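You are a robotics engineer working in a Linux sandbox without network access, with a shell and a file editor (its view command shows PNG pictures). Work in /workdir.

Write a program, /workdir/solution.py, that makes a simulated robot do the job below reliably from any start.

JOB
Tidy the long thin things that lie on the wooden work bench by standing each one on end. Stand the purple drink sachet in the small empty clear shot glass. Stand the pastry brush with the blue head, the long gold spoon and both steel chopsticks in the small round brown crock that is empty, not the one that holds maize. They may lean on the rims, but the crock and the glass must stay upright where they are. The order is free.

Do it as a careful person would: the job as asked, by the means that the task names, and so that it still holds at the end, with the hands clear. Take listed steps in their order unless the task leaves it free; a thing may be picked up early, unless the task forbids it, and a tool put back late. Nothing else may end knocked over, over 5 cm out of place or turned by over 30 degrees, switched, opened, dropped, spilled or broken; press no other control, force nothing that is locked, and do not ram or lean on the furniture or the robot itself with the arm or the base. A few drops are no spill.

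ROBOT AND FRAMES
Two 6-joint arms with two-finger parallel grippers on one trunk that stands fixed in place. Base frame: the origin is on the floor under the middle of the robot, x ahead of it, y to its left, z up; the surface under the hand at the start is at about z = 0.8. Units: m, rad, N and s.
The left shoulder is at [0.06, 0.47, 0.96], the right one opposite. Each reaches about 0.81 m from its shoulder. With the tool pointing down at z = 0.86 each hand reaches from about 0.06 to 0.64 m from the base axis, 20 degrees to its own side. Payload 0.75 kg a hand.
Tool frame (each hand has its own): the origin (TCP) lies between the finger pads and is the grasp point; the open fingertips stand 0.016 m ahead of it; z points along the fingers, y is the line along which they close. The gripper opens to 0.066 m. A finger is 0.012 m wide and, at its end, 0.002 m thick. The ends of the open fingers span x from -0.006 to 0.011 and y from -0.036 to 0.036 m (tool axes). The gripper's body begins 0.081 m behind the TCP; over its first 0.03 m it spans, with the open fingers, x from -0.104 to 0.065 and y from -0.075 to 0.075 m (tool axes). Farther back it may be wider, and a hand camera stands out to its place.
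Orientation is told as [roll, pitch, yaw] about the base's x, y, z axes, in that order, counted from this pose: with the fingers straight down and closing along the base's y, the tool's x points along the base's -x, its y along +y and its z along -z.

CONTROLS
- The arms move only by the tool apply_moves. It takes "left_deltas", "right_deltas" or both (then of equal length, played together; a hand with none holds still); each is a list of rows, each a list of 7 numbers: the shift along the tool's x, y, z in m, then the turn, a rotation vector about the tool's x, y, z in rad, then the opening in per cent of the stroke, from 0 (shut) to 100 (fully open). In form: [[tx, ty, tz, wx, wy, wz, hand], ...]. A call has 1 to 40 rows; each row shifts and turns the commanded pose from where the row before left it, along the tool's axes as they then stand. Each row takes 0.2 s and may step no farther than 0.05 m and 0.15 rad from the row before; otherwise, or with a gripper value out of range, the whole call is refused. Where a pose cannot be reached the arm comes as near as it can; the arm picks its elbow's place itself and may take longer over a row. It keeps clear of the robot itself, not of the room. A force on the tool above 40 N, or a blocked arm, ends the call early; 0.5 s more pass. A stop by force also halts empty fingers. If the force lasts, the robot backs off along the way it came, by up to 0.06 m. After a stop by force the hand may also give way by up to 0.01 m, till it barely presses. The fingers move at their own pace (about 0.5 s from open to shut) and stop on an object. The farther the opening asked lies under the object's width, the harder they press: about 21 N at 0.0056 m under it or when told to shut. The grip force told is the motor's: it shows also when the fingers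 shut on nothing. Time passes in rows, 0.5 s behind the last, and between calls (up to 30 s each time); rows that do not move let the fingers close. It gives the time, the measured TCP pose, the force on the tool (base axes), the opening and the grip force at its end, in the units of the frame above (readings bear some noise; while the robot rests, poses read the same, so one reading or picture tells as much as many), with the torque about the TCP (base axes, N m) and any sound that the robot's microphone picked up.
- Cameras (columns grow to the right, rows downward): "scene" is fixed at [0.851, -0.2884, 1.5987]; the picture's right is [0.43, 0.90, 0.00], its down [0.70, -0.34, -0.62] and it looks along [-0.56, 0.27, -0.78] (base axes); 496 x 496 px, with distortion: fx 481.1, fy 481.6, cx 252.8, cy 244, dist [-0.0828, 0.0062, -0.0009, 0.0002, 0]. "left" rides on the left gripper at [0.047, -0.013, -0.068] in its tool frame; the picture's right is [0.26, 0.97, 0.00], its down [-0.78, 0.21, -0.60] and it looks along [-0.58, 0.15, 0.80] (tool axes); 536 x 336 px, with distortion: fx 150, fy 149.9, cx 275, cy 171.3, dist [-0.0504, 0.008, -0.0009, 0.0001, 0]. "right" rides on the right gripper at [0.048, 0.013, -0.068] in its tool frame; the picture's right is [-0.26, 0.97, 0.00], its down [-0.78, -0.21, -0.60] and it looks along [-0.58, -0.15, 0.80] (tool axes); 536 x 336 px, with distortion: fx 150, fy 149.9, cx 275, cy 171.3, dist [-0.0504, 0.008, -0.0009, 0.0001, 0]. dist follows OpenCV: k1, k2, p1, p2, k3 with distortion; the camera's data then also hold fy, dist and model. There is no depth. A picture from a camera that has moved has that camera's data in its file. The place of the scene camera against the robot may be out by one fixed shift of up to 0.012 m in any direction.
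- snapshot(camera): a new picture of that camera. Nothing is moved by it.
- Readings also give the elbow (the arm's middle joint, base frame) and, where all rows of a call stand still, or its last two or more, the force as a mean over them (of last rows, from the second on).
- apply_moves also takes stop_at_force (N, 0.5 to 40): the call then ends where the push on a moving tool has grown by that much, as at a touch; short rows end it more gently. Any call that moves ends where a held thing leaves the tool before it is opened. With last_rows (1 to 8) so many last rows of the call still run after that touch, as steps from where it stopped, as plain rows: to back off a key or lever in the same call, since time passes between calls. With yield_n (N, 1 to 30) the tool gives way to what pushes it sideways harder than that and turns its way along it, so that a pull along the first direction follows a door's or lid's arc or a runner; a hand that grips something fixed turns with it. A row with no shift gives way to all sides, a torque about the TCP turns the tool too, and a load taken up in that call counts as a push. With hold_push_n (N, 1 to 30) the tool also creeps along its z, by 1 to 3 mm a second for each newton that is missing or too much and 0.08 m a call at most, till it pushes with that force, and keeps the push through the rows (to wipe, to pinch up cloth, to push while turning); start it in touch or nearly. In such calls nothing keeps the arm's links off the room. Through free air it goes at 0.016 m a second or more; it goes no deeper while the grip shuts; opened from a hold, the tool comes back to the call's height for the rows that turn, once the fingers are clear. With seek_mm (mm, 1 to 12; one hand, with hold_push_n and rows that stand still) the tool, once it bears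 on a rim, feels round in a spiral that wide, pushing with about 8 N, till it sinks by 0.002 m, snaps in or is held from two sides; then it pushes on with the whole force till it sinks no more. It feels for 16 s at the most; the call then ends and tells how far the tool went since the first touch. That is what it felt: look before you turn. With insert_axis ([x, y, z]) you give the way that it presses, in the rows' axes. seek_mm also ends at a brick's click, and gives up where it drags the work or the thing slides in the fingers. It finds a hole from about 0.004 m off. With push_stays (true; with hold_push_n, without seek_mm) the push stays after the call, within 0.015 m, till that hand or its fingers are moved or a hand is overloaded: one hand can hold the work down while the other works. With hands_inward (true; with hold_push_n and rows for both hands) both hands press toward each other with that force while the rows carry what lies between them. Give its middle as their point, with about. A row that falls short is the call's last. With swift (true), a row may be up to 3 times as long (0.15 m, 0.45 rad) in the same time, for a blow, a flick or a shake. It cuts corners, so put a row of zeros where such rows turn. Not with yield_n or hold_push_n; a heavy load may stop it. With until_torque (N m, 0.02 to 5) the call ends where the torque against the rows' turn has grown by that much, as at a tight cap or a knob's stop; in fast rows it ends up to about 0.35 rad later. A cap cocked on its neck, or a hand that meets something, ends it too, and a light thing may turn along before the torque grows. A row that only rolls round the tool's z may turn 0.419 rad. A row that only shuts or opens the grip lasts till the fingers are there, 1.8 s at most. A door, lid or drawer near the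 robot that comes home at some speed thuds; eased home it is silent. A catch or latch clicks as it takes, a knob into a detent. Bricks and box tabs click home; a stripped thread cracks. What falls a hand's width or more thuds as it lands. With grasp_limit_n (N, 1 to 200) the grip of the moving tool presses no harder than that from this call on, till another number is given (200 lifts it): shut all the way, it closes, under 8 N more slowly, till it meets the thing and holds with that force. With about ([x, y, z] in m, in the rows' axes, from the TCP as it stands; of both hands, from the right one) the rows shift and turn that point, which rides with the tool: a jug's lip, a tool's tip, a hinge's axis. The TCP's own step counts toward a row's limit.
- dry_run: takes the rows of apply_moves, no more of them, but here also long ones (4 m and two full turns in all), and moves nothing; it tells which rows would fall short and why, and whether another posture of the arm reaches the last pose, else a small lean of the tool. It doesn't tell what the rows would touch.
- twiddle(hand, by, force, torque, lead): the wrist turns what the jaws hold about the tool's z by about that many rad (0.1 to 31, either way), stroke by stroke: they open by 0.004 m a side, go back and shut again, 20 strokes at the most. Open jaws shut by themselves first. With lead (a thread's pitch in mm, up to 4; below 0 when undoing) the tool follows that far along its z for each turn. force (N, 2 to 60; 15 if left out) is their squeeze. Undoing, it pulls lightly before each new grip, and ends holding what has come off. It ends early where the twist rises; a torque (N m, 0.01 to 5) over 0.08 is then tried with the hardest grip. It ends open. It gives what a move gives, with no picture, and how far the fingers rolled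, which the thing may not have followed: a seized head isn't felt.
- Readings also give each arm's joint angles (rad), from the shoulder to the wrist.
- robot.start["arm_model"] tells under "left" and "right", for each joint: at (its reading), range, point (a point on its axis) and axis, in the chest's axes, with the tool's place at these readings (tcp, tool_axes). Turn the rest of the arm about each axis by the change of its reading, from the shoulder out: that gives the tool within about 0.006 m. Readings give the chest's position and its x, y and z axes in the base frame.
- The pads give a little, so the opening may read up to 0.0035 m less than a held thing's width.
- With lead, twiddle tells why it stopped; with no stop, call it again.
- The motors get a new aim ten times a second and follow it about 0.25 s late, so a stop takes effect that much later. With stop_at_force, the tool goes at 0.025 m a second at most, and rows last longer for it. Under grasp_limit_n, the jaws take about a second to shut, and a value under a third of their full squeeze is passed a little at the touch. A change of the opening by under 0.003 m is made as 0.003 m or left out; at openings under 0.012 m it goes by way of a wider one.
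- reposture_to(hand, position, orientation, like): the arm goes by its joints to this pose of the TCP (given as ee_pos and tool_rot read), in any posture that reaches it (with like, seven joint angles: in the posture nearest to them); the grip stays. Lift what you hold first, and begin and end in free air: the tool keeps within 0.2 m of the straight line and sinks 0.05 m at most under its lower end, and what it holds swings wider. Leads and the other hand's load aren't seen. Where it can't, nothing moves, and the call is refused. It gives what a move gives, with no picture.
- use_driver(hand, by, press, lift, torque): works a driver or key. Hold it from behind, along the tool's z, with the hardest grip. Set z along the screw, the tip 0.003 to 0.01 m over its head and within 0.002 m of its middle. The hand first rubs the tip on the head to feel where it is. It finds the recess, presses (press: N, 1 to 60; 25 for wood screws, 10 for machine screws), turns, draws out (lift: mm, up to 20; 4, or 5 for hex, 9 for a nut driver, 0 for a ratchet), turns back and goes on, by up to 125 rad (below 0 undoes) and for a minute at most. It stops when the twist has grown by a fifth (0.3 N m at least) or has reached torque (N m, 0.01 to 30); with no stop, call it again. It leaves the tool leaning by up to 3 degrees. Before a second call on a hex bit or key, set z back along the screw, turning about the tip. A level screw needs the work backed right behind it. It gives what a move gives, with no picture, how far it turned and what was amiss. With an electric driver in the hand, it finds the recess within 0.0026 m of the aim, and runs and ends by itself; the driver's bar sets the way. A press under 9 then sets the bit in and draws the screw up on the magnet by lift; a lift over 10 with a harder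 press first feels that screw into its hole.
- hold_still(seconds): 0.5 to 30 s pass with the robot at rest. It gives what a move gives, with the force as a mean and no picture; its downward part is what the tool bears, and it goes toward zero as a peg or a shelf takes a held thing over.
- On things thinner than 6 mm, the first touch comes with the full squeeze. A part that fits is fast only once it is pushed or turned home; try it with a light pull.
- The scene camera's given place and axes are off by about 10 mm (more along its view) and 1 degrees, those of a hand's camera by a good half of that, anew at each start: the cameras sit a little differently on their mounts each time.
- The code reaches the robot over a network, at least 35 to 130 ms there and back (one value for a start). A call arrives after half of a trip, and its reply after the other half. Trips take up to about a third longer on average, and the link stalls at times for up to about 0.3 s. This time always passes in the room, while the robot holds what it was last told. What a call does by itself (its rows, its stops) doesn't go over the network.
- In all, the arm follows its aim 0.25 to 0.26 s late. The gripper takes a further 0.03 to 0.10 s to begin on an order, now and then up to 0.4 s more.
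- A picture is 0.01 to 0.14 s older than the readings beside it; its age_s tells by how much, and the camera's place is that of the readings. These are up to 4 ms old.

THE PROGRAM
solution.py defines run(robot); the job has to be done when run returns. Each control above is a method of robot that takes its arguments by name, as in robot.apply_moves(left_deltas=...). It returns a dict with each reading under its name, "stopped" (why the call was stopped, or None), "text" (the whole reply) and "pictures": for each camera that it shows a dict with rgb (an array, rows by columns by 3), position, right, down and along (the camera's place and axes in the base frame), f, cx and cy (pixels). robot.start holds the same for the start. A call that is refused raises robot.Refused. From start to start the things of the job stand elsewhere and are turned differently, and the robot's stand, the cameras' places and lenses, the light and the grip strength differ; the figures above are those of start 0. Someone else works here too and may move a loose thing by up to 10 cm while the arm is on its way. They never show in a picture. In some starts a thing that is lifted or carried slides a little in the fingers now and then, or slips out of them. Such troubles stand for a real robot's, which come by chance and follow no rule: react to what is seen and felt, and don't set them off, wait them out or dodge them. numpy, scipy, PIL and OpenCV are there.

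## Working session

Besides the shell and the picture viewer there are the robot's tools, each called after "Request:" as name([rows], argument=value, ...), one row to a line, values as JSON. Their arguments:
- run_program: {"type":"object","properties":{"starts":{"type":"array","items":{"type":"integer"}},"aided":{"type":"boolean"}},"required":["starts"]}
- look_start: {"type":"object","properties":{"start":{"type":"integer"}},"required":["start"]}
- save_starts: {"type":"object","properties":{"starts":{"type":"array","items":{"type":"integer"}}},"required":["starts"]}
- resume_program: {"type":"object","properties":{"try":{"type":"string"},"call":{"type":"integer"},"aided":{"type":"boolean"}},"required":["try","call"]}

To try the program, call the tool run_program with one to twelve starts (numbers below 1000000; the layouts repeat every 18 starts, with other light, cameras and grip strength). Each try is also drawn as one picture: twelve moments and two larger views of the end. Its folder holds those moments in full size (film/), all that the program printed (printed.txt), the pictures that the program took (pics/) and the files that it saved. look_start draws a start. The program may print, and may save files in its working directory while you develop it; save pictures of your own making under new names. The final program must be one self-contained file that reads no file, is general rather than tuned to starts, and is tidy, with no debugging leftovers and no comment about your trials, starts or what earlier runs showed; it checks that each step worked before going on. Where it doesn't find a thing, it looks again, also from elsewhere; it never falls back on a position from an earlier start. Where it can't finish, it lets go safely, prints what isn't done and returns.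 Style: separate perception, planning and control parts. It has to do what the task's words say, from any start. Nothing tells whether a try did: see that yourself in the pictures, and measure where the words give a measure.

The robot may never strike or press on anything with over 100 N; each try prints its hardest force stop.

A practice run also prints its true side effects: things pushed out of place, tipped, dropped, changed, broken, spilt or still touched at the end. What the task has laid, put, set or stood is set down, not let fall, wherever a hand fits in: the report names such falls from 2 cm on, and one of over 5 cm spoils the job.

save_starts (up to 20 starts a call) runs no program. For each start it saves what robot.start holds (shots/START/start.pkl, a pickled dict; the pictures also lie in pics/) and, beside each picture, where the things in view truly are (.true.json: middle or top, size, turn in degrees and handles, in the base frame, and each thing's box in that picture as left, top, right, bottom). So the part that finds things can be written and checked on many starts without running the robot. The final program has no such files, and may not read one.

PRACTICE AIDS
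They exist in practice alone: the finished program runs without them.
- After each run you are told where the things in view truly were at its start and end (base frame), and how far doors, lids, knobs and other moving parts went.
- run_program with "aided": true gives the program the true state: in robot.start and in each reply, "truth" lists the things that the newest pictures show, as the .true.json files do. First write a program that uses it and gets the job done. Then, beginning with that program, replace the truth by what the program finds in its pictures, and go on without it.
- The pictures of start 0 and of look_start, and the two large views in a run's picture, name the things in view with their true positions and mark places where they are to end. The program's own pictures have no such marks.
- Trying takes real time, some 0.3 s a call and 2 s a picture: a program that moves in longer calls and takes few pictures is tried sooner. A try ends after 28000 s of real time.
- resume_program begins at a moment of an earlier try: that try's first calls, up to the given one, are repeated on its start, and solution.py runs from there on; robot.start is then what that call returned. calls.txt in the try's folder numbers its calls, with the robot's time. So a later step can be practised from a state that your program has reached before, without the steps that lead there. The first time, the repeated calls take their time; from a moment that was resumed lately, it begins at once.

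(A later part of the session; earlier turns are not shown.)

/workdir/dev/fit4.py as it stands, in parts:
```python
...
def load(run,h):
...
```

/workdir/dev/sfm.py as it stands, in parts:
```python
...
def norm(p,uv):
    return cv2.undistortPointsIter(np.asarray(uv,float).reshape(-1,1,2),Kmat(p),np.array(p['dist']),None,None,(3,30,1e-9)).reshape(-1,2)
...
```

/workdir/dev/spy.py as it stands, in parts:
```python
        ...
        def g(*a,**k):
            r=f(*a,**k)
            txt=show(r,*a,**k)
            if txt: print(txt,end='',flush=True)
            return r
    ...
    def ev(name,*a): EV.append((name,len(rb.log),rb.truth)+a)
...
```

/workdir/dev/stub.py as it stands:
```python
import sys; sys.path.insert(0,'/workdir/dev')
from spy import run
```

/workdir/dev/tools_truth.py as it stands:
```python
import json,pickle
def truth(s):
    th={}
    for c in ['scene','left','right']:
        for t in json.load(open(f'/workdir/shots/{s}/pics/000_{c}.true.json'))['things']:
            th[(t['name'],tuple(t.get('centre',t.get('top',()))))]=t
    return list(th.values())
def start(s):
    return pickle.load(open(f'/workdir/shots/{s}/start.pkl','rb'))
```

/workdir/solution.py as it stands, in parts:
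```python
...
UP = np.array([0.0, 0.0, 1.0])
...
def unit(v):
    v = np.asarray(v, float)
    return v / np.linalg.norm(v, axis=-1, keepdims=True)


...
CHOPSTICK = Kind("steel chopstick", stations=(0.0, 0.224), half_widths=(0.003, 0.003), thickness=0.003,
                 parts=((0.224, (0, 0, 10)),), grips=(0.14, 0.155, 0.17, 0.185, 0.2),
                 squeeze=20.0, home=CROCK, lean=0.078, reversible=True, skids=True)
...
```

Request:
run_program(starts=[614,615,616,617,618,619,622,625,626,628,630,643], aided=false)

```text
start 614: the program ran to its end; ended at 460 s after 195 calls; force stops 0; side effects: none; picture: runs/037_start614/film.png
truly, at the start (base frame, m): drink sachet middle [0.395, -0.147, 0.804], turned -95.0 degrees; shot top [0.52, -0.118, 0.808], turned 60.0 degrees; pastry brush middle [0.43, -0.38, 0.806], turned -21.0 degrees; long spoon middle [0.423, 0.409, 0.802], turned -35.0 degrees; steel chopstick middle [0.45, -0.23, 0.802], turned -180.0 degrees; steel chopstick middle [0.38, 0.234, 0.802], turned 3.0 degrees; small crock middle [0.468, 0.061, 0.851], turned -18.0 degrees; small glass middle [0.521, -0.117, 0.828], turned 60.0 degrees; stone mortar middle [0.665, -0.22, 0.843], turned 90.0 degrees; rice wine bowl middle [0.63, 0.142, 0.823], turned 90.0 degrees; garlic clove middle [0.604, -0.375, 0.81], turned 90.0 degrees; side dish plate middle [0.62, -0.375, 0.81], turned 90.0 degrees; garlic clove middle [0.628, -0.375, 0.81], turned 90.0 degrees; tea cup middle [0.675, -0.08, 0.833], turned 90.0 degrees; soybean measuring cup middle [0.635, 0.27, 0.85], turned -90.0 degrees; steel cup middle [0.655, 0.01, 0.839], turned 90.0 degrees
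truly, at the end (base frame, m): drink sachet middle [0.537, -0.122, 0.867], turned -10.0 degrees; shot top [0.52, -0.118, 0.808], turned 60.0 degrees; pastry brush middle [0.5, 0.069, 0.907], turned -166.0 degrees; crock top [0.468, 0.061, 0.805], turned -18.0 degrees; long spoon middle [0.434, 0.073, 0.908], turned -21.0 degrees; steel chopstick middle [0.459, 0.027, 0.897], turned -98.0 degrees; steel chopstick middle [0.475, 0.098, 0.916], turned -93.0 degrees; garlic clove middle [0.604, -0.375, 0.81], turned 90.0 degrees; side dish plate middle [0.62, -0.375, 0.81], turned 90.0 degrees
truly, parts that move: hand vacuum power button slides from 0 (shut) to 2 (open) mm: -0 at the start, -0 to -0 on the way, -0 at the end
Setback with the pastry brush: it is no longer seen where it lay.
Done: each thing was seen to stand in its vessel.

start 615: the program ran to its end; ended at 402 s after 181 calls; force stops 0; side effects: none; picture: runs/037_start615/film.png
truly, at the start (base frame, m): drink sachet middle [0.447, -0.194, 0.804], turned -32.0 degrees; shot top [0.55, -0.16, 0.808], turned 90.0 degrees; pastry brush middle [0.36, -0.418, 0.806], turned 123.0 degrees; long spoon middle [0.454, 0.341, 0.802], turned 54.0 degrees; steel chopstick middle [0.437, -0.267, 0.802], turned 176.0 degrees; steel chopstick middle [0.431, 0.112, 0.802], turned -141.0 degrees; small crock middle [0.53, -0.05, 0.851], turned 90.0 degrees; small glass middle [0.55, -0.159, 0.828], turned 90.0 degrees; garlic clove middle [0.604, -0.425, 0.81], turned 90.0 degrees; stone mortar middle [0.665, -0.27, 0.843], turned 90.0 degrees; side dish plate middle [0.62, -0.425, 0.81], turned 90.0 degrees; rice wine bowl middle [0.63, 0.092, 0.823], turned 90.0 degrees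; garlic clove middle [0.628, -0.425, 0.81], turned 90.0 degrees; wooden pestle middle [0.715, -0.385, 0.895], turned 90.0 degrees; steel cup middle [0.655, -0.04, 0.839], turned 90.0 degrees; soybean measuring cup middle [0.635, 0.22, 0.85], turned -90.0 degrees
truly, at the end (base frame, m): drink sachet middle [0.556, -0.143, 0.867], turned -111.0 degrees; shot top [0.55, -0.159, 0.808], turned 92.0 degrees; pastry brush middle [0.56, -0.039, 0.908], turned -166.0 degrees; crock top [0.53, -0.05, 0.805], turned 90.0 degrees; long spoon middle [0.496, -0.041, 0.909], turned -10.0 degrees; steel chopstick middle [0.528, -0.084, 0.897], turned -96.0 degrees; steel chopstick middle [0.522, -0.017, 0.898], turned 96.0 degrees; hand vacuum power button middle [0.456, 0.75, 0.897], slid to -0.0 (shut 0.0, open 0.002); garlic clove middle [0.604, -0.425, 0.81], turned 90.0 degrees; side dish plate middle [0.62, -0.425, 0.81], turned 90.0 degrees; hand vacuum middle [0.536, 0.75, 0.821], turned -180.0 degrees; garlic clove middle [0.628, -0.425, 0.81], turned 90.0 degrees
truly, parts that move: hand vacuum power button slides from 0 (shut) to 2 (open) mm: -0 at the start, -0 to -0 on the way, -0 at the end
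Done: each thing was seen to stand in its vessel.

start 616: the program ran to its end; ended at 403 s after 181 calls; force stops 0; side effects: none; picture: runs/037_start616/film.png
truly, at the start (base frame, m): drink sachet middle [0.37, -0.136, 0.804], turned 114.0 degrees; shot top [0.462, -0.184, 0.808], turned 152.0 degrees; pastry brush middle [0.407, -0.395, 0.806], turned -33.0 degrees; long spoon middle [0.366, 0.426, 0.802], turned 51.0 degrees; steel chopstick middle [0.408, -0.278, 0.802], turned 3.0 degrees; steel chopstick middle [0.387, 0.186, 0.802], turned -2.0 degrees; small crock middle [0.463, 0.076, 0.851], turned 60.0 degrees; small glass middle [0.461, -0.183, 0.828], turned 152.0 degrees; rice wine bowl middle [0.63, 0.142, 0.823], turned 90.0 degrees; stone mortar middle [0.665, -0.22, 0.843], turned 90.0 degrees
truly, at the end (base frame, m): drink sachet middle [0.477, -0.191, 0.867], turned 159.0 degrees; shot top [0.462, -0.184, 0.808], turned 152.0 degrees; pastry brush middle [0.495, 0.082, 0.907], turned -163.0 degrees; crock top [0.463, 0.076, 0.805], turned 60.0 degrees; long spoon middle [0.429, 0.086, 0.908], turned -14.0 degrees; steel chopstick middle [0.454, 0.044, 0.898], turned 85.0 degrees; steel chopstick middle [0.471, 0.111, 0.917], turned -103.0 degrees; garlic clove middle [0.604, -0.375, 0.81], turned 90.0 degrees
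truly, parts that move: hand vacuum power button slides from 0 (shut) to 2 (open) mm: -0 at the start, -0 to -0 on the way, -0 at the end
Done: each thing was seen to stand in its vessel.

start 617: the program ran to its end; ended at 466 s after 216 calls; force stops 0; side effects: none; picture: runs/037_start617/film.png
truly, at the start (base frame, m): drink sachet middle [0.516, -0.102, 0.804], turned -105.0 degrees; shot top [0.628, 0.072, 0.808], turned -92.0 degrees; pastry brush middle [0.49, -0.256, 0.806], turned -17.0 degrees; long spoon middle [0.413, 0.423, 0.802], turned 116.0 degrees; steel chopstick middle [0.5, -0.18, 0.802], turned -180.0 degrees; steel chopstick middle [0.444, 0.271, 0.802], turned -12.0 degrees; small crock middle [0.495, 0.146, 0.851], turned -103.0 degrees; small glass middle [0.628, 0.071, 0.828], turned -92.0 degrees; rice wine bowl middle [0.68, 0.192, 0.823], turned 90.0 degrees; soybean measuring cup middle [0.685, 0.32, 0.85], turned -90.0 degrees; stone mortar middle [0.715, -0.17, 0.843], turned 90.0 degrees; steel cup middle [0.705, 0.06, 0.839], turned 90.0 degrees; garlic clove middle [0.654, -0.325, 0.81], turned 90.0 degrees; tea cup middle [0.725, -0.03, 0.833], turned 90.0 degrees; side dish plate middle [0.67, -0.325, 0.81], turned 90.0 degrees; garlic clove middle [0.678, -0.325, 0.81], turned 90.0 degrees
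truly, at the end (base frame, m): drink sachet middle [0.614, 0.06, 0.868], turned -144.0 degrees; shot top [0.627, 0.07, 0.808], turned -92.0 degrees; pastry brush middle [0.485, 0.114, 0.907], turned 72.0 degrees; crock top [0.495, 0.146, 0.805], turned -103.0 degrees; long spoon middle [0.503, 0.181, 0.902], turned -106.0 degrees; steel chopstick middle [0.461, 0.136, 0.917], turned -142.0 degrees; steel chopstick middle [0.465, 0.164, 0.917], turned -25.0 degrees
Setback with the pastry brush: a move was stopped (stopped in row 6 (right hand): the held thing left the tool; the commanded pose is now the measured one).
Done: each thing was seen to stand in its vessel.

start 618: the program ran to its end; ended at 407 s after 182 calls; force stops 0; side effects: none; picture: runs/037_start618/film.png
truly, at the start (base frame, m): drink sachet middle [0.495, -0.23, 0.804], turned -170.0 degrees; shot top [0.572, -0.056, 0.808], turned -12.0 degrees; pastry brush middle [0.409, -0.451, 0.806], turned 10.0 degrees; long spoon middle [0.317, 0.304, 0.802], turned -88.0 degrees; steel chopstick middle [0.45, -0.28, 0.802], turned -180.0 degrees; steel chopstick middle [0.478, 0.13, 0.802], turned -129.0 degrees; small crock middle [0.412, -0.071, 0.851], turned -42.0 degrees; small glass middle [0.573, -0.056, 0.828], turned -12.0 degrees; rice wine bowl middle [0.63, 0.092, 0.823], turned 90.0 degrees; steel cup middle [0.655, -0.04, 0.839], turned 90.0 degrees; soybean measuring cup middle [0.635, 0.22, 0.85], turned -90.0 degrees; garlic clove middle [0.604, -0.425, 0.81], turned 90.0 degrees; stone mortar middle [0.665, -0.27, 0.843], turned 90.0 degrees; side dish plate middle [0.62, -0.425, 0.81], turned 90.0 degrees; tea cup middle [0.675, -0.13, 0.833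], turned 90.0 degrees; garlic clove middle [0.628, -0.425, 0.81], turned 90.0 degrees
truly, at the end (base frame, m): drink sachet middle [0.578, -0.04, 0.867], turned 72.0 degrees; shot top [0.572, -0.056, 0.808], turned -12.0 degrees; pastry brush middle [0.444, -0.062, 0.907], turned -160.0 degrees; crock top [0.412, -0.071, 0.805], turned -42.0 degrees; long spoon middle [0.375, -0.076, 0.905], turned 18.0 degrees; steel chopstick middle [0.44, -0.091, 0.899], turned -18.0 degrees; steel chopstick middle [0.419, -0.034, 0.916], turned 76.0 degrees; garlic clove middle [0.604, -0.425, 0.81], turned 90.0 degrees; side dish plate middle [0.62, -0.425, 0.81], turned 90.0 degrees; garlic clove middle [0.628, -0.425, 0.81], turned 90.0 degrees
truly, parts that move: hand vacuum power button slides from 0 (shut) to 2 (open) mm: -0 at the start, -0 to -0 on the way, -0 at the end
Done: each thing was seen to stand in its vessel.

start 619: the program ran to its end; ended at 393 s after 180 calls; force stops 0; side effects: none; picture: runs/037_start619/film.png
truly, at the start (base frame, m): drink sachet middle [0.404, -0.044, 0.804], turned 94.0 degrees; shot top [0.548, -0.145, 0.808], turned 99.0 degrees; pastry brush middle [0.373, -0.267, 0.806], turned 2.0 degrees; long spoon middle [0.395, 0.412, 0.802], turned -124.0 degrees; steel chopstick middle [0.422, -0.181, 0.802], turned -4.0 degrees; steel chopstick middle [0.392, 0.244, 0.802], turned -14.0 degrees; small crock middle [0.53, 0.05, 0.851], turned 90.0 degrees; small glass middle [0.548, -0.144, 0.828], turned 99.0 degrees; rice wine bowl middle [0.63, 0.192, 0.823], turned 90.0 degrees; steel cup middle [0.655, 0.06, 0.839], turned 90.0 degrees; stone mortar middle [0.665, -0.17, 0.843], turned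 90.0 degrees; garlic clove middle [0.604, -0.325, 0.81], turned 90.0 degrees; tea cup middle [0.675, -0.03, 0.833], turned 90.0 degrees; soybean measuring cup middle [0.635, 0.32, 0.85], turned -90.0 degrees; side dish plate middle [0.62, -0.325, 0.81], turned 90.0 degrees; garlic clove middle [0.628, -0.325, 0.81], turned 90.0 degrees
truly, at the end (base frame, m): drink sachet middle [0.564, -0.148, 0.868], turned 169.0 degrees; shot top [0.548, -0.145, 0.808], turned 99.0 degrees; pastry brush middle [0.547, 0.079, 0.906], turned -113.0 degrees; crock top [0.53, 0.05, 0.805], turned 90.0 degrees; long spoon middle [0.505, 0.02, 0.902], turned 41.0 degrees; steel chopstick middle [0.539, 0.016, 0.917], turned 110.0 degrees; steel chopstick middle [0.505, 0.079, 0.916], turned -66.0 degrees
truly, parts that move: hand vacuum power button slides from 0 (shut) to 2 (open) mm: -0 at the start, -0 to -0 on the way, -0 at the end
Done: each thing was seen to stand in its vessel.

start 622: the program ran to its end; ended at 425 s after 182 calls; force stops 0; side effects: none; picture: runs/037_start622/film.png
truly, at the start (base frame, m): drink sachet middle [0.411, -0.129, 0.804], turned -159.0 degrees; shot top [0.416, -0.019, 0.808], turned -160.0 degrees; pastry brush middle [0.375, -0.305, 0.806], turned -134.0 degrees; long spoon middle [0.471, 0.451, 0.802], turned -17.0 degrees; steel chopstick middle [0.517, -0.188, 0.802], turned 99.0 degrees; steel chopstick middle [0.459, 0.316, 0.802], turned -15.0 degrees; small crock middle [0.463, 0.147, 0.851], turned -26.0 degrees; small glass middle [0.415, -0.019, 0.828], turned -160.0 degrees; rice wine bowl middle [0.63, 0.192, 0.823], turned 90.0 degrees; soybean measuring cup middle [0.635, 0.32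, 0.85], turned -90.0 degrees; steel cup middle [0.655, 0.06, 0.839], turned 90.0 degrees; stone mortar middle [0.665, -0.17, 0.843], turned 90.0 degrees; garlic clove middle [0.604, -0.325, 0.81], turned 90.0 degrees; tea cup middle [0.675, -0.03, 0.833], turned 90.0 degrees; side dish plate middle [0.62, -0.325, 0.81], turned 90.0 degrees; garlic clove middle [0.628, -0.325, 0.81], turned 90.0 degrees
truly, at the end (base frame, m): drink sachet middle [0.414, -0.002, 0.868], turned 98.0 degrees; shot top [0.416, -0.018, 0.808], turned -160.0 degrees; pastry brush middle [0.434, 0.131, 0.908], turned 31.0 degrees; long spoon middle [0.48, 0.176, 0.898], turned -109.0 degrees; steel chopstick middle [0.464, 0.111, 0.916], turned -87.0 degrees; steel chopstick middle [0.437, 0.171, 0.917], turned -48.0 degrees; hand vacuum power button middle [0.455, 0.85, 0.897], slid to -0.0 (shut 0.0, open 0.002)
truly, parts that move: hand vacuum power button slides from 0 (shut) to 2 (open) mm: -0 at the start, -0 to -0 on the way, -0 at the end
Done: each thing was seen to stand in its vessel.

start 625: the program ran to its end; ended at 407 s after 192 calls; force stops 0; side effects: none; picture: runs/037_start625/film.png
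truly, at the start (base frame, m): drink sachet middle [0.48, -0.13, 0.804], turned -180.0 degrees; shot top [0.453, -0.066, 0.808], turned -152.0 degrees; pastry brush middle [0.449, -0.368, 0.806], turned -43.0 degrees; long spoon middle [0.391, 0.444, 0.802], turned 7.0 degrees; steel chopstick middle [0.438, -0.182, 0.802], turned -7.0 degrees; steel chopstick middle [0.396, 0.23, 0.802], turned -136.0 degrees; small crock middle [0.53, 0.05, 0.851], turned 90.0 degrees; small glass middle [0.452, -0.067, 0.828], turned -152.0 degrees; rice wine bowl middle [0.63, 0.192, 0.823], turned 90.0 degrees; thick wooden board middle [0.65, -0.76, 0.814], turned -90.0 degrees; soybean measuring cup middle [0.635, 0.32, 0.85], turned -90.0 degrees; steel cup middle [0.655, 0.06, 0.839], turned 90.0 degrees
truly, at the end (base frame, m): drink sachet middle [0.457, -0.049, 0.867], turned 72.0 degrees; shot top [0.453, -0.066, 0.808], turned -152.0 degrees; pastry brush middle [0.517, 0.019, 0.908], turned 74.0 degrees; crock top [0.53, 0.05, 0.805], turned 90.0 degrees; long spoon middle [0.523, 0.085, 0.903], turned -77.0 degrees; steel chopstick middle [0.492, 0.047, 0.917], turned 13.0 degrees; steel chopstick middle [0.564, 0.042, 0.917], turned -2.0 degrees
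truly, parts that move: hand vacuum power button slides from 0 (shut) to 2 (open) mm: -0 at the start, -0 to -0 on the way, -0 at the end
Done: each thing was seen to stand in its vessel.

start 626: the program ran to its end; ended at 445 s after 192 calls; force stops 0; side effects: none; picture: runs/037_start626/film.png
truly, at the start (base frame, m): drink sachet middle [0.466, -0.197, 0.804], turned -55.0 degrees; pastry brush middle [0.401, -0.421, 0.806], turned 39.0 degrees; long spoon middle [0.5, 0.359, 0.802], turned -9.0 degrees; steel chopstick middle [0.45, -0.28, 0.802], turned -180.0 degrees; steel chopstick middle [0.46, 0.117, 0.802], turned -44.0 degrees; small crock middle [0.453, -0.044, 0.851], turned -13.0 degrees; small glass middle [0.577, -0.108, 0.828], turned -170.0 degrees; stone mortar middle [0.665, -0.27, 0.843], turned 90.0 degrees; garlic clove middle [0.604, -0.425, 0.81], turned 90.0 degrees; tea cup middle [0.675, -0.13, 0.833], turned 90.0 degrees; side dish plate middle [0.62, -0.425, 0.81], turned 90.0 degrees; garlic clove middle [0.628, -0.425, 0.81], turned 90.0 degrees; rice wine bowl middle [0.63, 0.092, 0.823], turned 90.0 degrees; steel cup middle [0.655, -0.04, 0.839], turned 90.0 degrees; wooden pestle middle [0.715, -0.385, 0.895], turned 90.0 degrees; soybean measuring cup middle [0.635, 0.22, 0.85], turned -90.0 degrees
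truly, at the end (base frame, m): drink sachet middle [0.586, -0.093, 0.867], turned 62.0 degrees; shot top [0.578, -0.108, 0.808], turned -170.0 degrees; pastry brush middle [0.485, -0.035, 0.907], turned -168.0 degrees; crock top [0.453, -0.044, 0.805], turned -13.0 degrees; long spoon middle [0.417, -0.035, 0.908], turned -15.0 degrees; steel chopstick middle [0.448, -0.079, 0.9], turned -92.0 degrees; steel chopstick middle [0.466, -0.075, 0.898], turned 104.0 degrees; garlic clove middle [0.604, -0.425, 0.81], turned 90.0 degrees; side dish plate middle [0.62, -0.425, 0.81], turned 90.0 degrees; garlic clove middle [0.628, -0.425, 0.81], turned 90.0 degrees
truly, parts that move: hand vacuum power button slides from 0 (shut) to 2 (open) mm: -0 at the start, -0 to -0 on the way, -0 at the end
Done: each thing was seen to stand in its vessel.

start 628: the program ran to its end; ended at 397 s after 175 calls; force stops 0; side effects: none; picture: runs/037_start628/film.png
truly, at the start (base frame, m): drink sachet middle [0.448, -0.181, 0.804], turned 126.0 degrees; shot top [0.536, -0.167, 0.808], turned 166.0 degrees; pastry brush middle [0.472, -0.387, 0.806], turned -51.0 degrees; long spoon middle [0.399, 0.324, 0.802], turned -74.0 degrees; steel chopstick middle [0.364, -0.225, 0.802], turned 86.0 degrees; steel chopstick middle [0.46, 0.2, 0.802], turned -180.0 degrees; small crock middle [0.45, -0.008, 0.851], turned 128.0 degrees; small glass middle [0.535, -0.167, 0.828], turned 166.0 degrees; stone mortar middle [0.665, -0.27, 0.843], turned 90.0 degrees; garlic clove middle [0.604, -0.425, 0.81], turned 90.0 degrees; side dish plate middle [0.62, -0.425, 0.81], turned 90.0 degrees; garlic clove middle [0.628, -0.425, 0.81], turned 90.0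 degrees; tea cup middle [0.675, -0.13, 0.833], turned 90.0 degrees; rice wine bowl middle [0.63, 0.092, 0.823], turned 90.0 degrees; soybean measuring cup middle [0.635, 0.22, 0.85], turned -90.0 degrees; wooden pestle middle [0.715, -0.385, 0.895], turned 90.0 degrees
truly, at the end (base frame, m): drink sachet middle [0.554, -0.169, 0.867], turned 175.0 degrees; pastry brush middle [0.482, 0.0, 0.907], turned -165.0 degrees; crock top [0.45, -0.008, 0.805], turned 128.0 degrees; long spoon middle [0.423, 0.007, 0.899], turned -36.0 degrees; steel chopstick middle [0.435, -0.04, 0.916], turned -97.0 degrees; steel chopstick middle [0.459, 0.029, 0.916], turned 76.0 degrees; hand vacuum power button middle [0.455, 0.75, 0.897], slid to -0.0 (shut 0.0, open 0.002); garlic clove middle [0.604, -0.425, 0.81], turned 90.0 degrees; hand vacuum middle [0.536, 0.75, 0.821], turned -180.0 degrees; side dish plate middle [0.62, -0.425, 0.81], turned 90.0 degrees; garlic clove middle [0.628, -0.425, 0.81], turned 90.0 degrees
truly, parts that move: hand vacuum power button slides from 0 (shut) to 2 (open) mm: -0 at the start, -0 to -0 on the way, -0 at the end
Done: each thing was seen to stand in its vessel.

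start 630: the program ran to its end; ended at 485 s after 213 calls; force stops 0; side effects: none; picture: runs/037_start630/film.png
truly, at the start (base frame, m): drink sachet middle [0.514, -0.194, 0.804], turned 4.0 degrees; shot top [0.53, -0.099, 0.808], turned -3.0 degrees; pastry brush middle [0.376, -0.348, 0.806], turned -54.0 degrees; long spoon middle [0.434, 0.209, 0.802], turned 5.0 degrees; steel chopstick middle [0.456, -0.228, 0.802], turned 3.0 degrees; steel chopstick middle [0.402, 0.147, 0.802], turned -8.0 degrees; small crock middle [0.415, -0.089, 0.851], turned -8.0 degrees; small glass middle [0.531, -0.099, 0.828], turned -3.0 degrees; rice wine bowl middle [0.63, 0.142, 0.823], turned 90.0 degrees; steel cup middle [0.655, 0.01, 0.839], turned 90.0 degrees; stone mortar middle [0.665, -0.22, 0.843], turned 90.0 degrees; garlic clove middle [0.604, -0.375, 0.81], turned 90.0 degrees; side dish plate middle [0.62, -0.375, 0.81], turned 90.0 degrees; garlic clove middle [0.628, -0.375, 0.81], turned 90.0 degrees; soybean measuring cup middle [0.635, 0.27, 0.85], turned -90.0 degrees; tea cup middle [0.675, -0.08, 0.833], turned 90.0 degrees
truly, at the end (base frame, m): drink sachet middle [0.536, -0.083, 0.867], turned -114.0 degrees; shot top [0.53, -0.099, 0.808], turned -4.0 degrees; pastry brush middle [0.448, -0.083, 0.906], turned -166.0 degrees; crock top [0.415, -0.089, 0.805], turned -8.0 degrees; long spoon middle [0.378, -0.081, 0.904], turned -12.0 degrees; steel chopstick middle [0.418, -0.125, 0.917], turned 110.0 degrees; steel chopstick middle [0.416, -0.051, 0.916], turned -91.0 degrees; garlic clove middle [0.604, -0.375, 0.81], turned 90.0 degrees
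truly, parts that move: hand vacuum power button slides from 0 (shut) to 2 (open) mm: -0 at the start, -0 to -0 on the way, -0 at the end
Setback with the pastry brush: a move was stopped (stopped in row 6 (right hand): the held thing left the tool; the commanded pose is now the measured one).
Setback with the pastry brush: it is no longer seen where it lay.
Done: each thing was seen to stand in its vessel.

start 643: the program ran to its end; ended at 433 s after 187 calls; force stops 0; side effects: none; picture: runs/037_start643/film.png
truly, at the start (base frame, m): drink sachet middle [0.48, -0.13, 0.804], turned -180.0 degrees; shot top [0.453, -0.066, 0.808], turned -152.0 degrees; pastry brush middle [0.449, -0.368, 0.806], turned -43.0 degrees; long spoon middle [0.391, 0.444, 0.802], turned 7.0 degrees; steel chopstick middle [0.438, -0.182, 0.802], turned -7.0 degrees; steel chopstick middle [0.396, 0.23, 0.802], turned -136.0 degrees; small glass middle [0.452, -0.066, 0.828], turned -152.0 degrees; small crock middle [0.53, 0.05, 0.851], turned 90.0 degrees; stone mortar middle [0.665, -0.17, 0.843], turned 90.0 degrees; rice wine bowl middle [0.63, 0.192, 0.823], turned 90.0 degrees; steel cup middle [0.655, 0.06, 0.839], turned 90.0 degrees; garlic clove middle [0.604, -0.325, 0.81], turned 90.0 degrees; tea cup middle [0.675, -0.03, 0.833], turned 90.0 degrees; side dish plate middle [0.62, -0.325, 0.81], turned 90.0 degrees; garlic clove middle [0.628, -0.325, 0.81], turned 90.0 degrees; soybean measuring cup middle [0.635, 0.32, 0.85], turned -90.0 degrees
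truly, at the end (base frame, m): drink sachet middle [0.455, -0.049, 0.867], turned 88.0 degrees; shot top [0.453, -0.066, 0.808], turned -152.0 degrees; pastry brush middle [0.529, 0.017, 0.907], turned 91.0 degrees; crock top [0.53, 0.05, 0.805], turned 90.0 degrees; long spoon middle [0.522, 0.084, 0.903], turned -79.0 degrees; steel chopstick middle [0.492, 0.048, 0.902], turned 30.0 degrees; steel chopstick middle [0.543, 0.083, 0.902], turned 99.0 degrees
truly, parts that move: hand vacuum power button slides from 0 (shut) to 2 (open) mm: -0 at the start, -0 to -0 on the way, -0 at the end
Setback with the pastry brush: it is no longer seen where it lay.
Done: each thing was seen to stand in its vessel.
```

```bash
cd /workdir && cat dev/ends.py dev/t_skid.py && python dev/ends.py 037
```

```text
import glob,sys
from PIL import Image,ImageDraw
ds=sorted(glob.glob(f'/workdir/runs/{sys.argv[1]}_start*')); o=Image.new('RGB',(4*400,330*((len(ds)+3)//4)))
for i,d in enumerate(ds):
    m=Image.open(sorted(glob.glob(d+'/film/*.png'))[-1]).convert('RGB'); w,h=m.size
    m=m.crop((int(w*.27),int(h*.36),int(w*.63),int(h*.36+w*.36*330/400))).resize((400,330),Image.LANCZOS); ImageDraw.Draw(m).text((4,4),d[-3:],fill='red'); o.paste(m,(i%4*400,i//4*330))
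o.save('/tmp/a.png')
from sets import *
for f in sorted(glob.glob('../runs/02[3-9]*/log.pkl')+glob.glob('../runs/0[3-9]*/log.pkl')+glob.glob('../runs/01[67]*/log.pkl')):
    if len(sys.argv)>1 and f[8:11]<sys.argv[1]: continue
    s,log,x=pickle.load(open(f,'rb')); ev=x['ev']
    for i,e in enumerate(ev):
        if e[0]=='standing' and e[4].kind.name==CHOPSTICK.name and ev[i-1][0]=='held':
            st=e[4]; g=next(q for q in ev[i::-1] if q[0]=='plan')[3]
            c=[np.array(t['centre']) for q in ev[:i+1] for t in q[2] or [] if t['name']=='small crock'][-1]
            get=lambda tr:[np.array(t['centre']) for t in tr if t['name']==CHOPSTICK.name]
            A,B=get(ev[i-1][2]),get(e[2])
            if not A or not B: continue
            a=min(A,key=lambda p:np.linalg.norm(p-st.middle)); oth=[p for p in A if p is not a]
            b=max([p for p in B if p[2]>.85] or B,key=lambda p:min([np.linalg.norm(p-q) for q in oth],default=0))
            u=unit(st.axes[:,0]*[1,1,0]); F=np.stack([u,np.cross(UP,u),UP],-1); c=c*[1,1,0]
            hp=ev[i-1][3][0].placed(*ev[i-1][5]); grip=hp.at(g.station)+(c-np.r_[e[5].centre,0]); foot=grip+(a-grip)*g.station/(g.station-.112)
            print(f[8:-8],e[1],'s%.0f tw%3.0f'%(1000*g.station,np.degrees(np.arccos(np.clip(-unit(st.axes[:2,2])@u[:2],-1,1)))),'plan',np.round(1000*(st.middle-np.r_[e[5].centre,0])@F),'pre',np.round(1000*(a-c)@F),'seenfoot',np.round(1000*(hp.foot-np.r_[e[5].centre,0])@F),'post',np.round(1000*(b-c)@F),'SKID'*int(b[2]<.91))
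```

View /tmp/a.png

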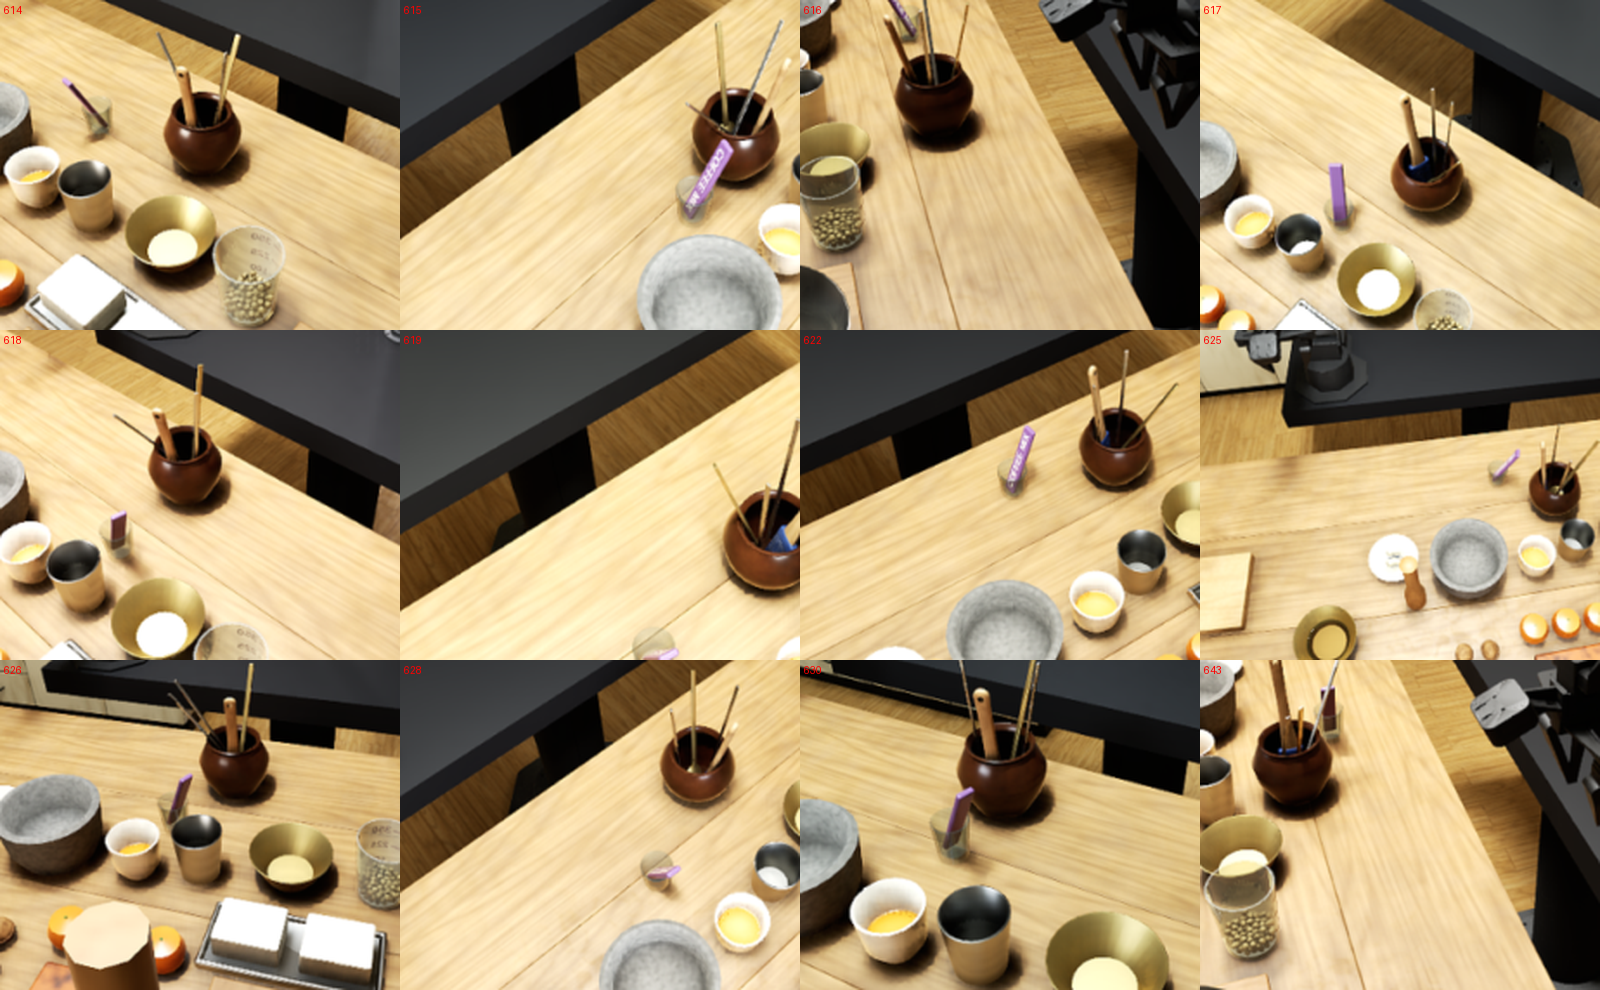

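```bash
cd /workdir/dev && export OMP_NUM_THREADS=1 && cat rec.py && python t_skid.py 033 && python - <<'E'
from sets import *
s,log,x=pickle.load(open('../runs/036_start610/log.pkl','rb'))
print([t for t in x['ev'][-6][2] if 'chop' in t['name']])
print(log[130][2].keys())
E
```

```text
import pickle,time
KEEP=('drink sachet','pastry brush','long spoon','steel chopstick','small crock','small glass')
class Rec:
    """Dev proxy: logs every call and reply."""
    def __init__(s,robot): s.r=robot; s.start=robot.start; s.Refused=robot.Refused; s.log=[]; s.truth=robot.start.get('truth'); s.last=robot.start
    def __getattr__(s,name):
        f=getattr(s.r,name)
        def call(**k):
            try: r=f(**k)
            except s.Refused as e: s.log.append((name,k,{'refused':str(e)})); raise
            d={q:v for q,v in r.items() if q not in('pictures',)}
            if d.get('truth'): s.truth=d['truth']=[t for t in d['truth'] if t['name'] in KEEP]
            s.log.append((name,k,d))
            if 'left_ee_pos' in r: s.last=r
            return r
        return call
    def save(s,extra=None): pickle.dump((dict(s.start),s.log,extra),open('log.pkl','wb'))
033_start500 151 s140 tw160 plan [ 34.  -0. 919.] pre [ 32.   2. 917.] seenfoot [ 22.   4. 805.] post [ 33.  -4. 898.] SKID
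033_start500 174 s200 tw180 plan [ 35.   0. 919.] pre [ 37.   1. 917.] seenfoot [ 29.  -1. 808.] post [ 37.   1. 917.] 
033_start505 154 s140 tw160 plan [ 34.   0. 919.] pre [ 34.   1. 917.] seenfoot [ 26.   0. 804.] post [ 38.   6. 916.] 
033_start505 182 s170 tw160 plan [ 34.  -0. 919.] pre [ 35.  -0. 917.] seenfoot [ 27.  -0. 800.] post [ 35.  -1. 917.] 
033_start506 143 s155 tw160 plan [ 34.   0. 919.] pre [ 35.   1. 917.] seenfoot [ 27.   2. 806.] post [ 35.   1. 917.] 
033_start506 167 s155 tw160 plan [ 34.   0. 919.] pre [ 33.   1. 917.] seenfoot [ 29.   1. 803.] post [ 35.   7. 916.] 
033_start508 141 s140 tw160 plan [ 34.   0. 919.] pre [ 34.   0. 917.] seenfoot [ 25.   0. 806.] post [ 35.  -1. 917.] 
033_start508 165 s170 tw160 plan [ 34.   0. 919.] pre [ 33.   0. 917.] seenfoot [ 24.  -1. 806.] post [ 37.   6. 916.] 
036_start604 152 s200 tw160 plan [ 34.   0. 919.] pre [ 33.   2. 917.] seenfoot [ 28.   3. 804.] post [ 36.   6. 916.] 
036_start604 177 s170 tw180 plan [ 35.   0. 919.] pre [ 34.   1. 917.] seenfoot [ 24.   1. 804.] post [ 36.   1. 917.] 
036_start606 149 s155 tw160 plan [ 34.  -0. 919.] pre [ 33.   1. 917.] seenfoot [ 22.   1. 806.] post [ 36.   1. 916.] 
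036_start606 175 s200 tw 40 plan [ 33.   0. 919.] pre [ 34.   0. 917.] seenfoot [ 24.  -0. 803.] post [ 37.  13. 914.] 
036_start607 135 s200 tw160 plan [ 34.   0. 919.] pre [ 33.   1. 917.] seenfoot [ 23.   0. 806.] post [ 40.   4. 913.] 
036_start607 163 s200 tw 40 plan [ 33.   0. 919.] pre [ 34.  -3. 917.] seenfoot [ 27.  -3. 805.] post [ 35.  -3. 917.] 
036_start608 144 s200 tw180 plan [ 35.   0. 919.] pre [ 34.   2. 917.] seenfoot [ 27.   0. 803.] post [ 38.   2. 917.] 
036_start608 170 s140 tw160 plan [ 34.  -0. 919.] pre [ 33.   1. 917.] seenfoot [ 25.   1. 804.] post [ 35.   1. 917.] 
036_start610 133 s185 tw160 plan [ 34.   0. 919.] pre [ 33.   0. 917.] seenfoot [ 28.   0. 808.] post [ 35.   0. 898.] SKID
036_start610 159 s140 tw160 plan [ 34.   0. 919.] pre [ 33.  -0. 917.] seenfoot [ 25.   2. 809.] post [ 37.   7. 916.] 
036_start611 171 s155 tw160 plan [ 34.  -0. 919.] pre [ 34.  -1. 917.] seenfoot [ 25.   1. 806.] post [ 35.   3. 917.] 
036_start611 197 s200 tw180 plan [ 35.   0. 919.] pre [ 38.  -0. 917.] seenfoot [ 19.   0. 805.] post [ 38.   1. 917.] 
[{'name': 'steel chopstick', 'centre': [0.441, -0.04, 0.917], 'size': [0.224, 0.006, 0.003], 'yaw': -98.0, 'tilt': 94, 'foot_top_z': [0.805, 1.029]}, {'name': 'steel chopstick', 'centre': [0.45, 0.027, 0.898], 'size': [0.224, 0.006, 0.003], 'yaw': 99.0, 'tilt': 125, 'foot_top_z': [0.805, 0.991]}]
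dict_keys(['stopped', 'text', 'time', 'left_ee_pos', 'left_tool_rot', 'left_ft_force', 'left_mean force', 'left_ft_torque', 'left_opening', 'left_grip_force', 'left_joint angles', 'left_elbow', 'right_ee_pos', 'right_tool_rot', 'right_ft_force', 'right_mean force', 'right_ft_torque', 'right_opening', 'right_grip_force', 'right_joint angles', 'right_elbow', "left joints allow a turn about the tool's z of", 'chest position', 'chest axes', 'truth'])
```

```bash
cd /workdir/dev && export OMP_NUM_THREADS=1 && cat > t_skid2.py <<'E'
from sets import *
for f in sorted(glob.glob('../runs/%s*/log.pkl'%sys.argv[1])):
    s,log,x=pickle.load(open(f,'rb')); ev=x['ev']
    for i,e in enumerate(ev):
        if e[0]=='standing' and e[4].kind.name==CHOPSTICK.name and ev[i-1][0]=='held':
            st=e[4]; g=next(q for q in ev[i::-1] if q[0]=='plan')[3]
            c=[np.array(t['centre']) for q in ev[:i+1] for t in q[2] or [] if t['name']=='small crock'][-1]*[1,1,0]
            u=unit(st.axes[:,0]*[1,1,0]); F=np.stack([u,np.cross(UP,u),UP],-1); b=np.degrees(np.arctan2(u[1],u[0])); out=[]; p=st.middle; last=None
            for n in range(ev[i-1][1]-3,len(log)):
                T=[t for t in log[n][2].get('truth') or [] if t['name']==CHOPSTICK.name and t['centre'][2]>.85]
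                if not T: continue
                t=min(T,key=lambda t:np.linalg.norm(t['centre']-p))
                if np.linalg.norm(t['centre']-p)>.04 and (n>e[1] or len(T)<2): continue
                p=np.array(t['centre']); v=np.round(1000*(p-c)@F-[0,0,900]).astype(int)
                key=np.r_[v,abs(t['tilt']-90)]
                if last is None or np.abs(key-last).max()>(0 if n<e[1] else 2): out.append('%+d:%d,%d,%d t%d y%d'%(n-ev[i-1][1],*v,abs(t['tilt']-90),(t['yaw']-b+90)%180-90)); last=key
            if len(sys.argv)<3 or v[2]<15: print(f[17:-8],'s%.0f'%(1000*g.station),' | '.join(out),'SKID'*int(v[2]<10))
E
python t_skid2.py 03[36]; cp stub.py ../solution.py
```

```text
500 s140 -3:32,2,17 t5 y0 | +0:33,-4,-2 t35 y-10 SKID
500 s200 -3:37,1,17 t4 y-2 
505 s140 -3:34,1,17 t5 y8 | +0:38,6,16 t7 y26 
505 s170 -3:35,0,17 t4 y-17 | +0:35,-1,17 t4 y-22 
506 s155 -3:34,1,17 t4 y3 | -2:35,1,17 t4 y4 
506 s155 -3:33,1,17 t4 y3 | +0:35,7,16 t7 y26 
508 s140 -3:34,0,17 t4 y1 | +0:35,-1,17 t5 y-2 
508 s170 -3:33,0,17 t5 y-1 | +0:37,6,16 t8 y22 
604 s200 -3:33,2,17 t5 y1 | +0:36,6,16 t7 y20 
604 s170 -3:34,0,17 t5 y2 | -1:34,1,17 t5 y0 | +0:36,1,17 t6 y0 
606 s155 -3:33,1,17 t5 y1 | -2:33,1,17 t6 y0 | +0:36,1,16 t7 y4 
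606 s200 -3:34,0,17 t3 y0 | +0:37,13,14 t15 y46 
607 s200 -3:33,1,17 t5 y6 | +0:40,4,13 t15 y18 
607 s200 -3:34,-3,19 t3 y10 | -2:34,-3,17 t3 y8 | +0:35,-3,17 t4 y8 
608 s200 -3:34,2,17 t4 y-8 | +0:38,2,17 t5 y-2 
608 s140 -3:33,1,17 t4 y7 | +0:35,1,17 t5 y2 
610 s185 -3:33,0,17 t4 y-6 | +0:35,-1,-2 t35 y9 | +1:35,0,-2 t35 y9 SKID
610 s140 -3:33,0,17 t4 y6 | +0:37,7,16 t7 y32 | +1:37,7,16 t8 y32 
611 s155 -3:35,-2,17 t4 y2 | -2:34,-1,17 t4 y2 | +0:35,3,17 t5 y30 
611 s200 -3:38,0,17 t6 y-1 | +0:38,1,17 t6 y-1 
```

Request:
run_program(starts=[615,626,643], aided=true)

```text
start 615: the program ran to its end; ended at 434 s after 194 calls; force stops 0; side effects: none; picture: runs/038_start615/film.png
truly, at the start (base frame, m): drink sachet middle [0.447, -0.194, 0.804], turned -32.0 degrees; shot top [0.55, -0.16, 0.808], turned 90.0 degrees; pastry brush middle [0.36, -0.418, 0.806], turned 123.0 degrees; long spoon middle [0.454, 0.341, 0.802], turned 54.0 degrees; steel chopstick middle [0.437, -0.267, 0.802], turned 176.0 degrees; steel chopstick middle [0.431, 0.112, 0.802], turned -141.0 degrees; small crock middle [0.53, -0.05, 0.851], turned 90.0 degrees; small glass middle [0.55, -0.159, 0.828], turned 90.0 degrees; garlic clove middle [0.604, -0.425, 0.81], turned 90.0 degrees; stone mortar middle [0.665, -0.27, 0.843], turned 90.0 degrees; side dish plate middle [0.62, -0.425, 0.81], turned 90.0 degrees; rice wine bowl middle [0.63, 0.092, 0.823], turned 90.0 degrees; garlic clove middle [0.628, -0.425, 0.81], turned 90.0 degrees; wooden pestle middle [0.715, -0.385, 0.895], turned 90.0 degrees; steel cup middle [0.655, -0.04, 0.839], turned 90.0 degrees; soybean measuring cup middle [0.635, 0.22, 0.85], turned -90.0 degrees
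truly, at the end (base frame, m): drink sachet middle [0.556, -0.144, 0.867], turned -108.0 degrees; shot top [0.55, -0.16, 0.808], turned 90.0 degrees; pastry brush middle [0.56, -0.039, 0.908], turned -164.0 degrees; crock top [0.53, -0.05, 0.805], turned 90.0 degrees; long spoon middle [0.495, -0.041, 0.908], turned -11.0 degrees; steel chopstick middle [0.527, -0.084, 0.897], turned -96.0 degrees; steel chopstick middle [0.527, -0.012, 0.917], turned 87.0 degrees; hand vacuum power button middle [0.456, 0.75, 0.897], slid to -0.0 (shut 0.0, open 0.002); garlic clove middle [0.604, -0.425, 0.81], turned 90.0 degrees; hand vacuum middle [0.536, 0.75, 0.821], turned -180.0 degrees; side dish plate middle [0.62, -0.425, 0.81], turned 90.0 degrees; garlic clove middle [0.628, -0.425, 0.81], turned 90.0 degrees
truly, parts that move: hand vacuum power button slides from 0 (shut) to 2 (open) mm: -0 at the start, -0 to -0 on the way, -0 at the end
cal 1 cr0.44/0.12 gl0.39/0.12 sa0.82 br0.45 sp0.65 ch1.04 ch0.62
[45] sache r+1 t10 s110 l15 b60 w0 A0.69 g20.0 H0.73,3 H0.71,3 H0.71,6 S0.64,19deg
[68] brush r+1 t20 s155 l9 b15 w0 A0.73 g16.0 H0.67,1 H0.73,2 S0.82,11deg
[95] spoon l+1 t20 s140 l12 b165 w180 A0.67 g7.0 H0.63,4 H0.65,2 H0.62,0 S0.50,14deg
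[122] chops r+1 t0 s170 l4 b-90 w160 A0.61 g4.5 H0.62,1 H0.66,3 S0.00,6deg ch0.13
[153] chops l+1 t10 s185 l4 b90 w160 A0.59 g4.5 H0.77,1 H0.79,5 S0.75,4deg br0.12 sp0.12 ch0.11 sa0.04Not confirmed: a steel chopstick was let go in the crock, but wasn't seen there afterwards.
cpu 104

start 626: the program ran to its end; ended at 444 s after 201 calls; force stops 0; side effects: none; picture: runs/038_start626/film.png
truly, at the start (base frame, m): drink sachet middle [0.466, -0.197, 0.804], turned -55.0 degrees; pastry brush middle [0.401, -0.421, 0.806], turned 39.0 degrees; long spoon middle [0.5, 0.359, 0.802], turned -9.0 degrees; steel chopstick middle [0.45, -0.28, 0.802], turned -180.0 degrees; steel chopstick middle [0.46, 0.117, 0.802], turned -44.0 degrees; small crock middle [0.453, -0.044, 0.851], turned -13.0 degrees; small glass middle [0.577, -0.108, 0.828], turned -170.0 degrees; stone mortar middle [0.665, -0.27, 0.843], turned 90.0 degrees; garlic clove middle [0.604, -0.425, 0.81], turned 90.0 degrees; tea cup middle [0.675, -0.13, 0.833], turned 90.0 degrees; side dish plate middle [0.62, -0.425, 0.81], turned 90.0 degrees; garlic clove middle [0.628, -0.425, 0.81], turned 90.0 degrees; rice wine bowl middle [0.63, 0.092, 0.823], turned 90.0 degrees; steel cup middle [0.655, -0.04, 0.839], turned 90.0 degrees; wooden pestle middle [0.715, -0.385, 0.895], turned 90.0 degrees; soybean measuring cup middle [0.635, 0.22, 0.85], turned -90.0 degrees
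truly, at the end (base frame, m): drink sachet middle [0.596, -0.103, 0.867], turned 17.0 degrees; pastry brush middle [0.485, -0.036, 0.908], turned -166.0 degrees; crock top [0.453, -0.044, 0.805], turned -13.0 degrees; long spoon middle [0.419, -0.031, 0.908], turned -25.0 degrees; steel chopstick middle [0.462, -0.078, 0.917], turned -69.0 degrees; steel chopstick middle [0.459, -0.006, 0.916], turned -83.0 degrees; garlic clove middle [0.604, -0.425, 0.81], turned 90.0 degrees; side dish plate middle [0.62, -0.425, 0.81], turned 90.0 degrees; garlic clove middle [0.628, -0.425, 0.81], turned 90.0 degrees
truly, parts that move: hand vacuum power button slides from 0 (shut) to 2 (open) mm: -0 at the start, -0 to -0 on the way, -0 at the end
cal 1 cr0.49/0.14 gl0.31/0.02 sa0.76 br0.65 sp0.57 ch0.92 ch0.75
[45] sache r-1 t10 s90 l15 b75 w21 A0.47Setback with the drink sachet: the fingers closed to 0.0122 m, which is not its width.
 sa0.71
[65] sache r+1 t30 s110 l15 b15 w0 A0.54 g19.8 H0.84,2 H0.74,0 S0.66,25deg
[87] brush r+1 t0 s185 l9 b15 w0 A0.80 g16.8 H0.54,4 H0.53,4 H0.80,3 S0.85,9deg
[113] spoon l-1 t10 s170 l12 b150 w180 A0.67 g7.0 H0.71,5 H0.73,7 H0.74,0 S0.74,14deg
[138] chops l-1 t0 s200 l4 b75 w160 A0.74 g4.6 H0.73,1 H0.79,3 S0.69,9deg
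[163] chops r+1 t0 s140 l4 b-75 w160 A0.66 g4.6 H0.82,0 H0.83,2 S0.82,6deg br0.04 sp0.18 ch0.12 sa0.08Done: each thing was seen to stand in its vessel.
cpu 97

start 643: the program ran to its end; ended at 435 s after 194 calls; force stops 0; side effects: none; picture: runs/038_start643/film.png
truly, at the start (base frame, m): drink sachet middle [0.48, -0.13, 0.804], turned -180.0 degrees; shot top [0.453, -0.066, 0.808], turned -152.0 degrees; pastry brush middle [0.449, -0.368, 0.806], turned -43.0 degrees; long spoon middle [0.391, 0.444, 0.802], turned 7.0 degrees; steel chopstick middle [0.438, -0.182, 0.802], turned -7.0 degrees; steel chopstick middle [0.396, 0.23, 0.802], turned -136.0 degrees; small glass middle [0.452, -0.066, 0.828], turned -152.0 degrees; small crock middle [0.53, 0.05, 0.851], turned 90.0 degrees; stone mortar middle [0.665, -0.17, 0.843], turned 90.0 degrees; rice wine bowl middle [0.63, 0.192, 0.823], turned 90.0 degrees; steel cup middle [0.655, 0.06, 0.839], turned 90.0 degrees; garlic clove middle [0.604, -0.325, 0.81], turned 90.0 degrees; tea cup middle [0.675, -0.03, 0.833], turned 90.0 degrees; side dish plate middle [0.62, -0.325, 0.81], turned 90.0 degrees; garlic clove middle [0.628, -0.325, 0.81], turned 90.0 degrees; soybean measuring cup middle [0.635, 0.32, 0.85], turned -90.0 degrees
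truly, at the end (base frame, m): drink sachet middle [0.451, -0.05, 0.868], turned 99.0 degrees; shot top [0.453, -0.066, 0.808], turned -152.0 degrees; pastry brush middle [0.533, 0.018, 0.907], turned 91.0 degrees; crock top [0.53, 0.05, 0.805], turned 90.0 degrees; long spoon middle [0.52, 0.085, 0.904], turned -78.0 degrees; steel chopstick middle [0.492, 0.047, 0.916], turned 18.0 degrees; steel chopstick middle [0.563, 0.04, 0.917], turned -11.0 degrees
truly, parts that move: hand vacuum power button slides from 0 (shut) to 2 (open) mm: -0 at the start, -0 to -0 on the way, -0 at the end
cal 1 cr0.47/0.11 gl0.36/0.09 sa0.88 br0.68 sp0.52 ch0.83 ch0.75
[45] sache r-1 t30 s110 l15 b75 w0 A0.03Setback with the drink sachet: it is no longer seen where it lay.
 sa0.83
[55] sache r+1 t10 s90 l15 b90 w0 A0.66 g19.8 H0.81,0 H0.75,1 S0.52,15deg
[76] brush r+1 t0 s170 l9 b-90 w180 A0.61 g16.5 H0.68,2 H0.70,1 S0.77,10deg
[100] spoon l-1 t0 s185 l12 b105 w180 A0.68 g6.9 H0.62,4 H0.65,3 H0.76,4 S0.72,19deg
[127] chops r-1 t10 s185 l4 b180 w160 A0.75 g4.6 H0.67,1 H0.69,2 S0.70,8deg
[151] chops l-1 t30 s200 l4 b-15 w40 A0.85 g4.6 H0.81,2 H0.87,1 S0.87,4deg br0.12 sp0.11 ch0.14 sa0.06Done: each thing was seen to stand in its vessel.
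cpu 104
```

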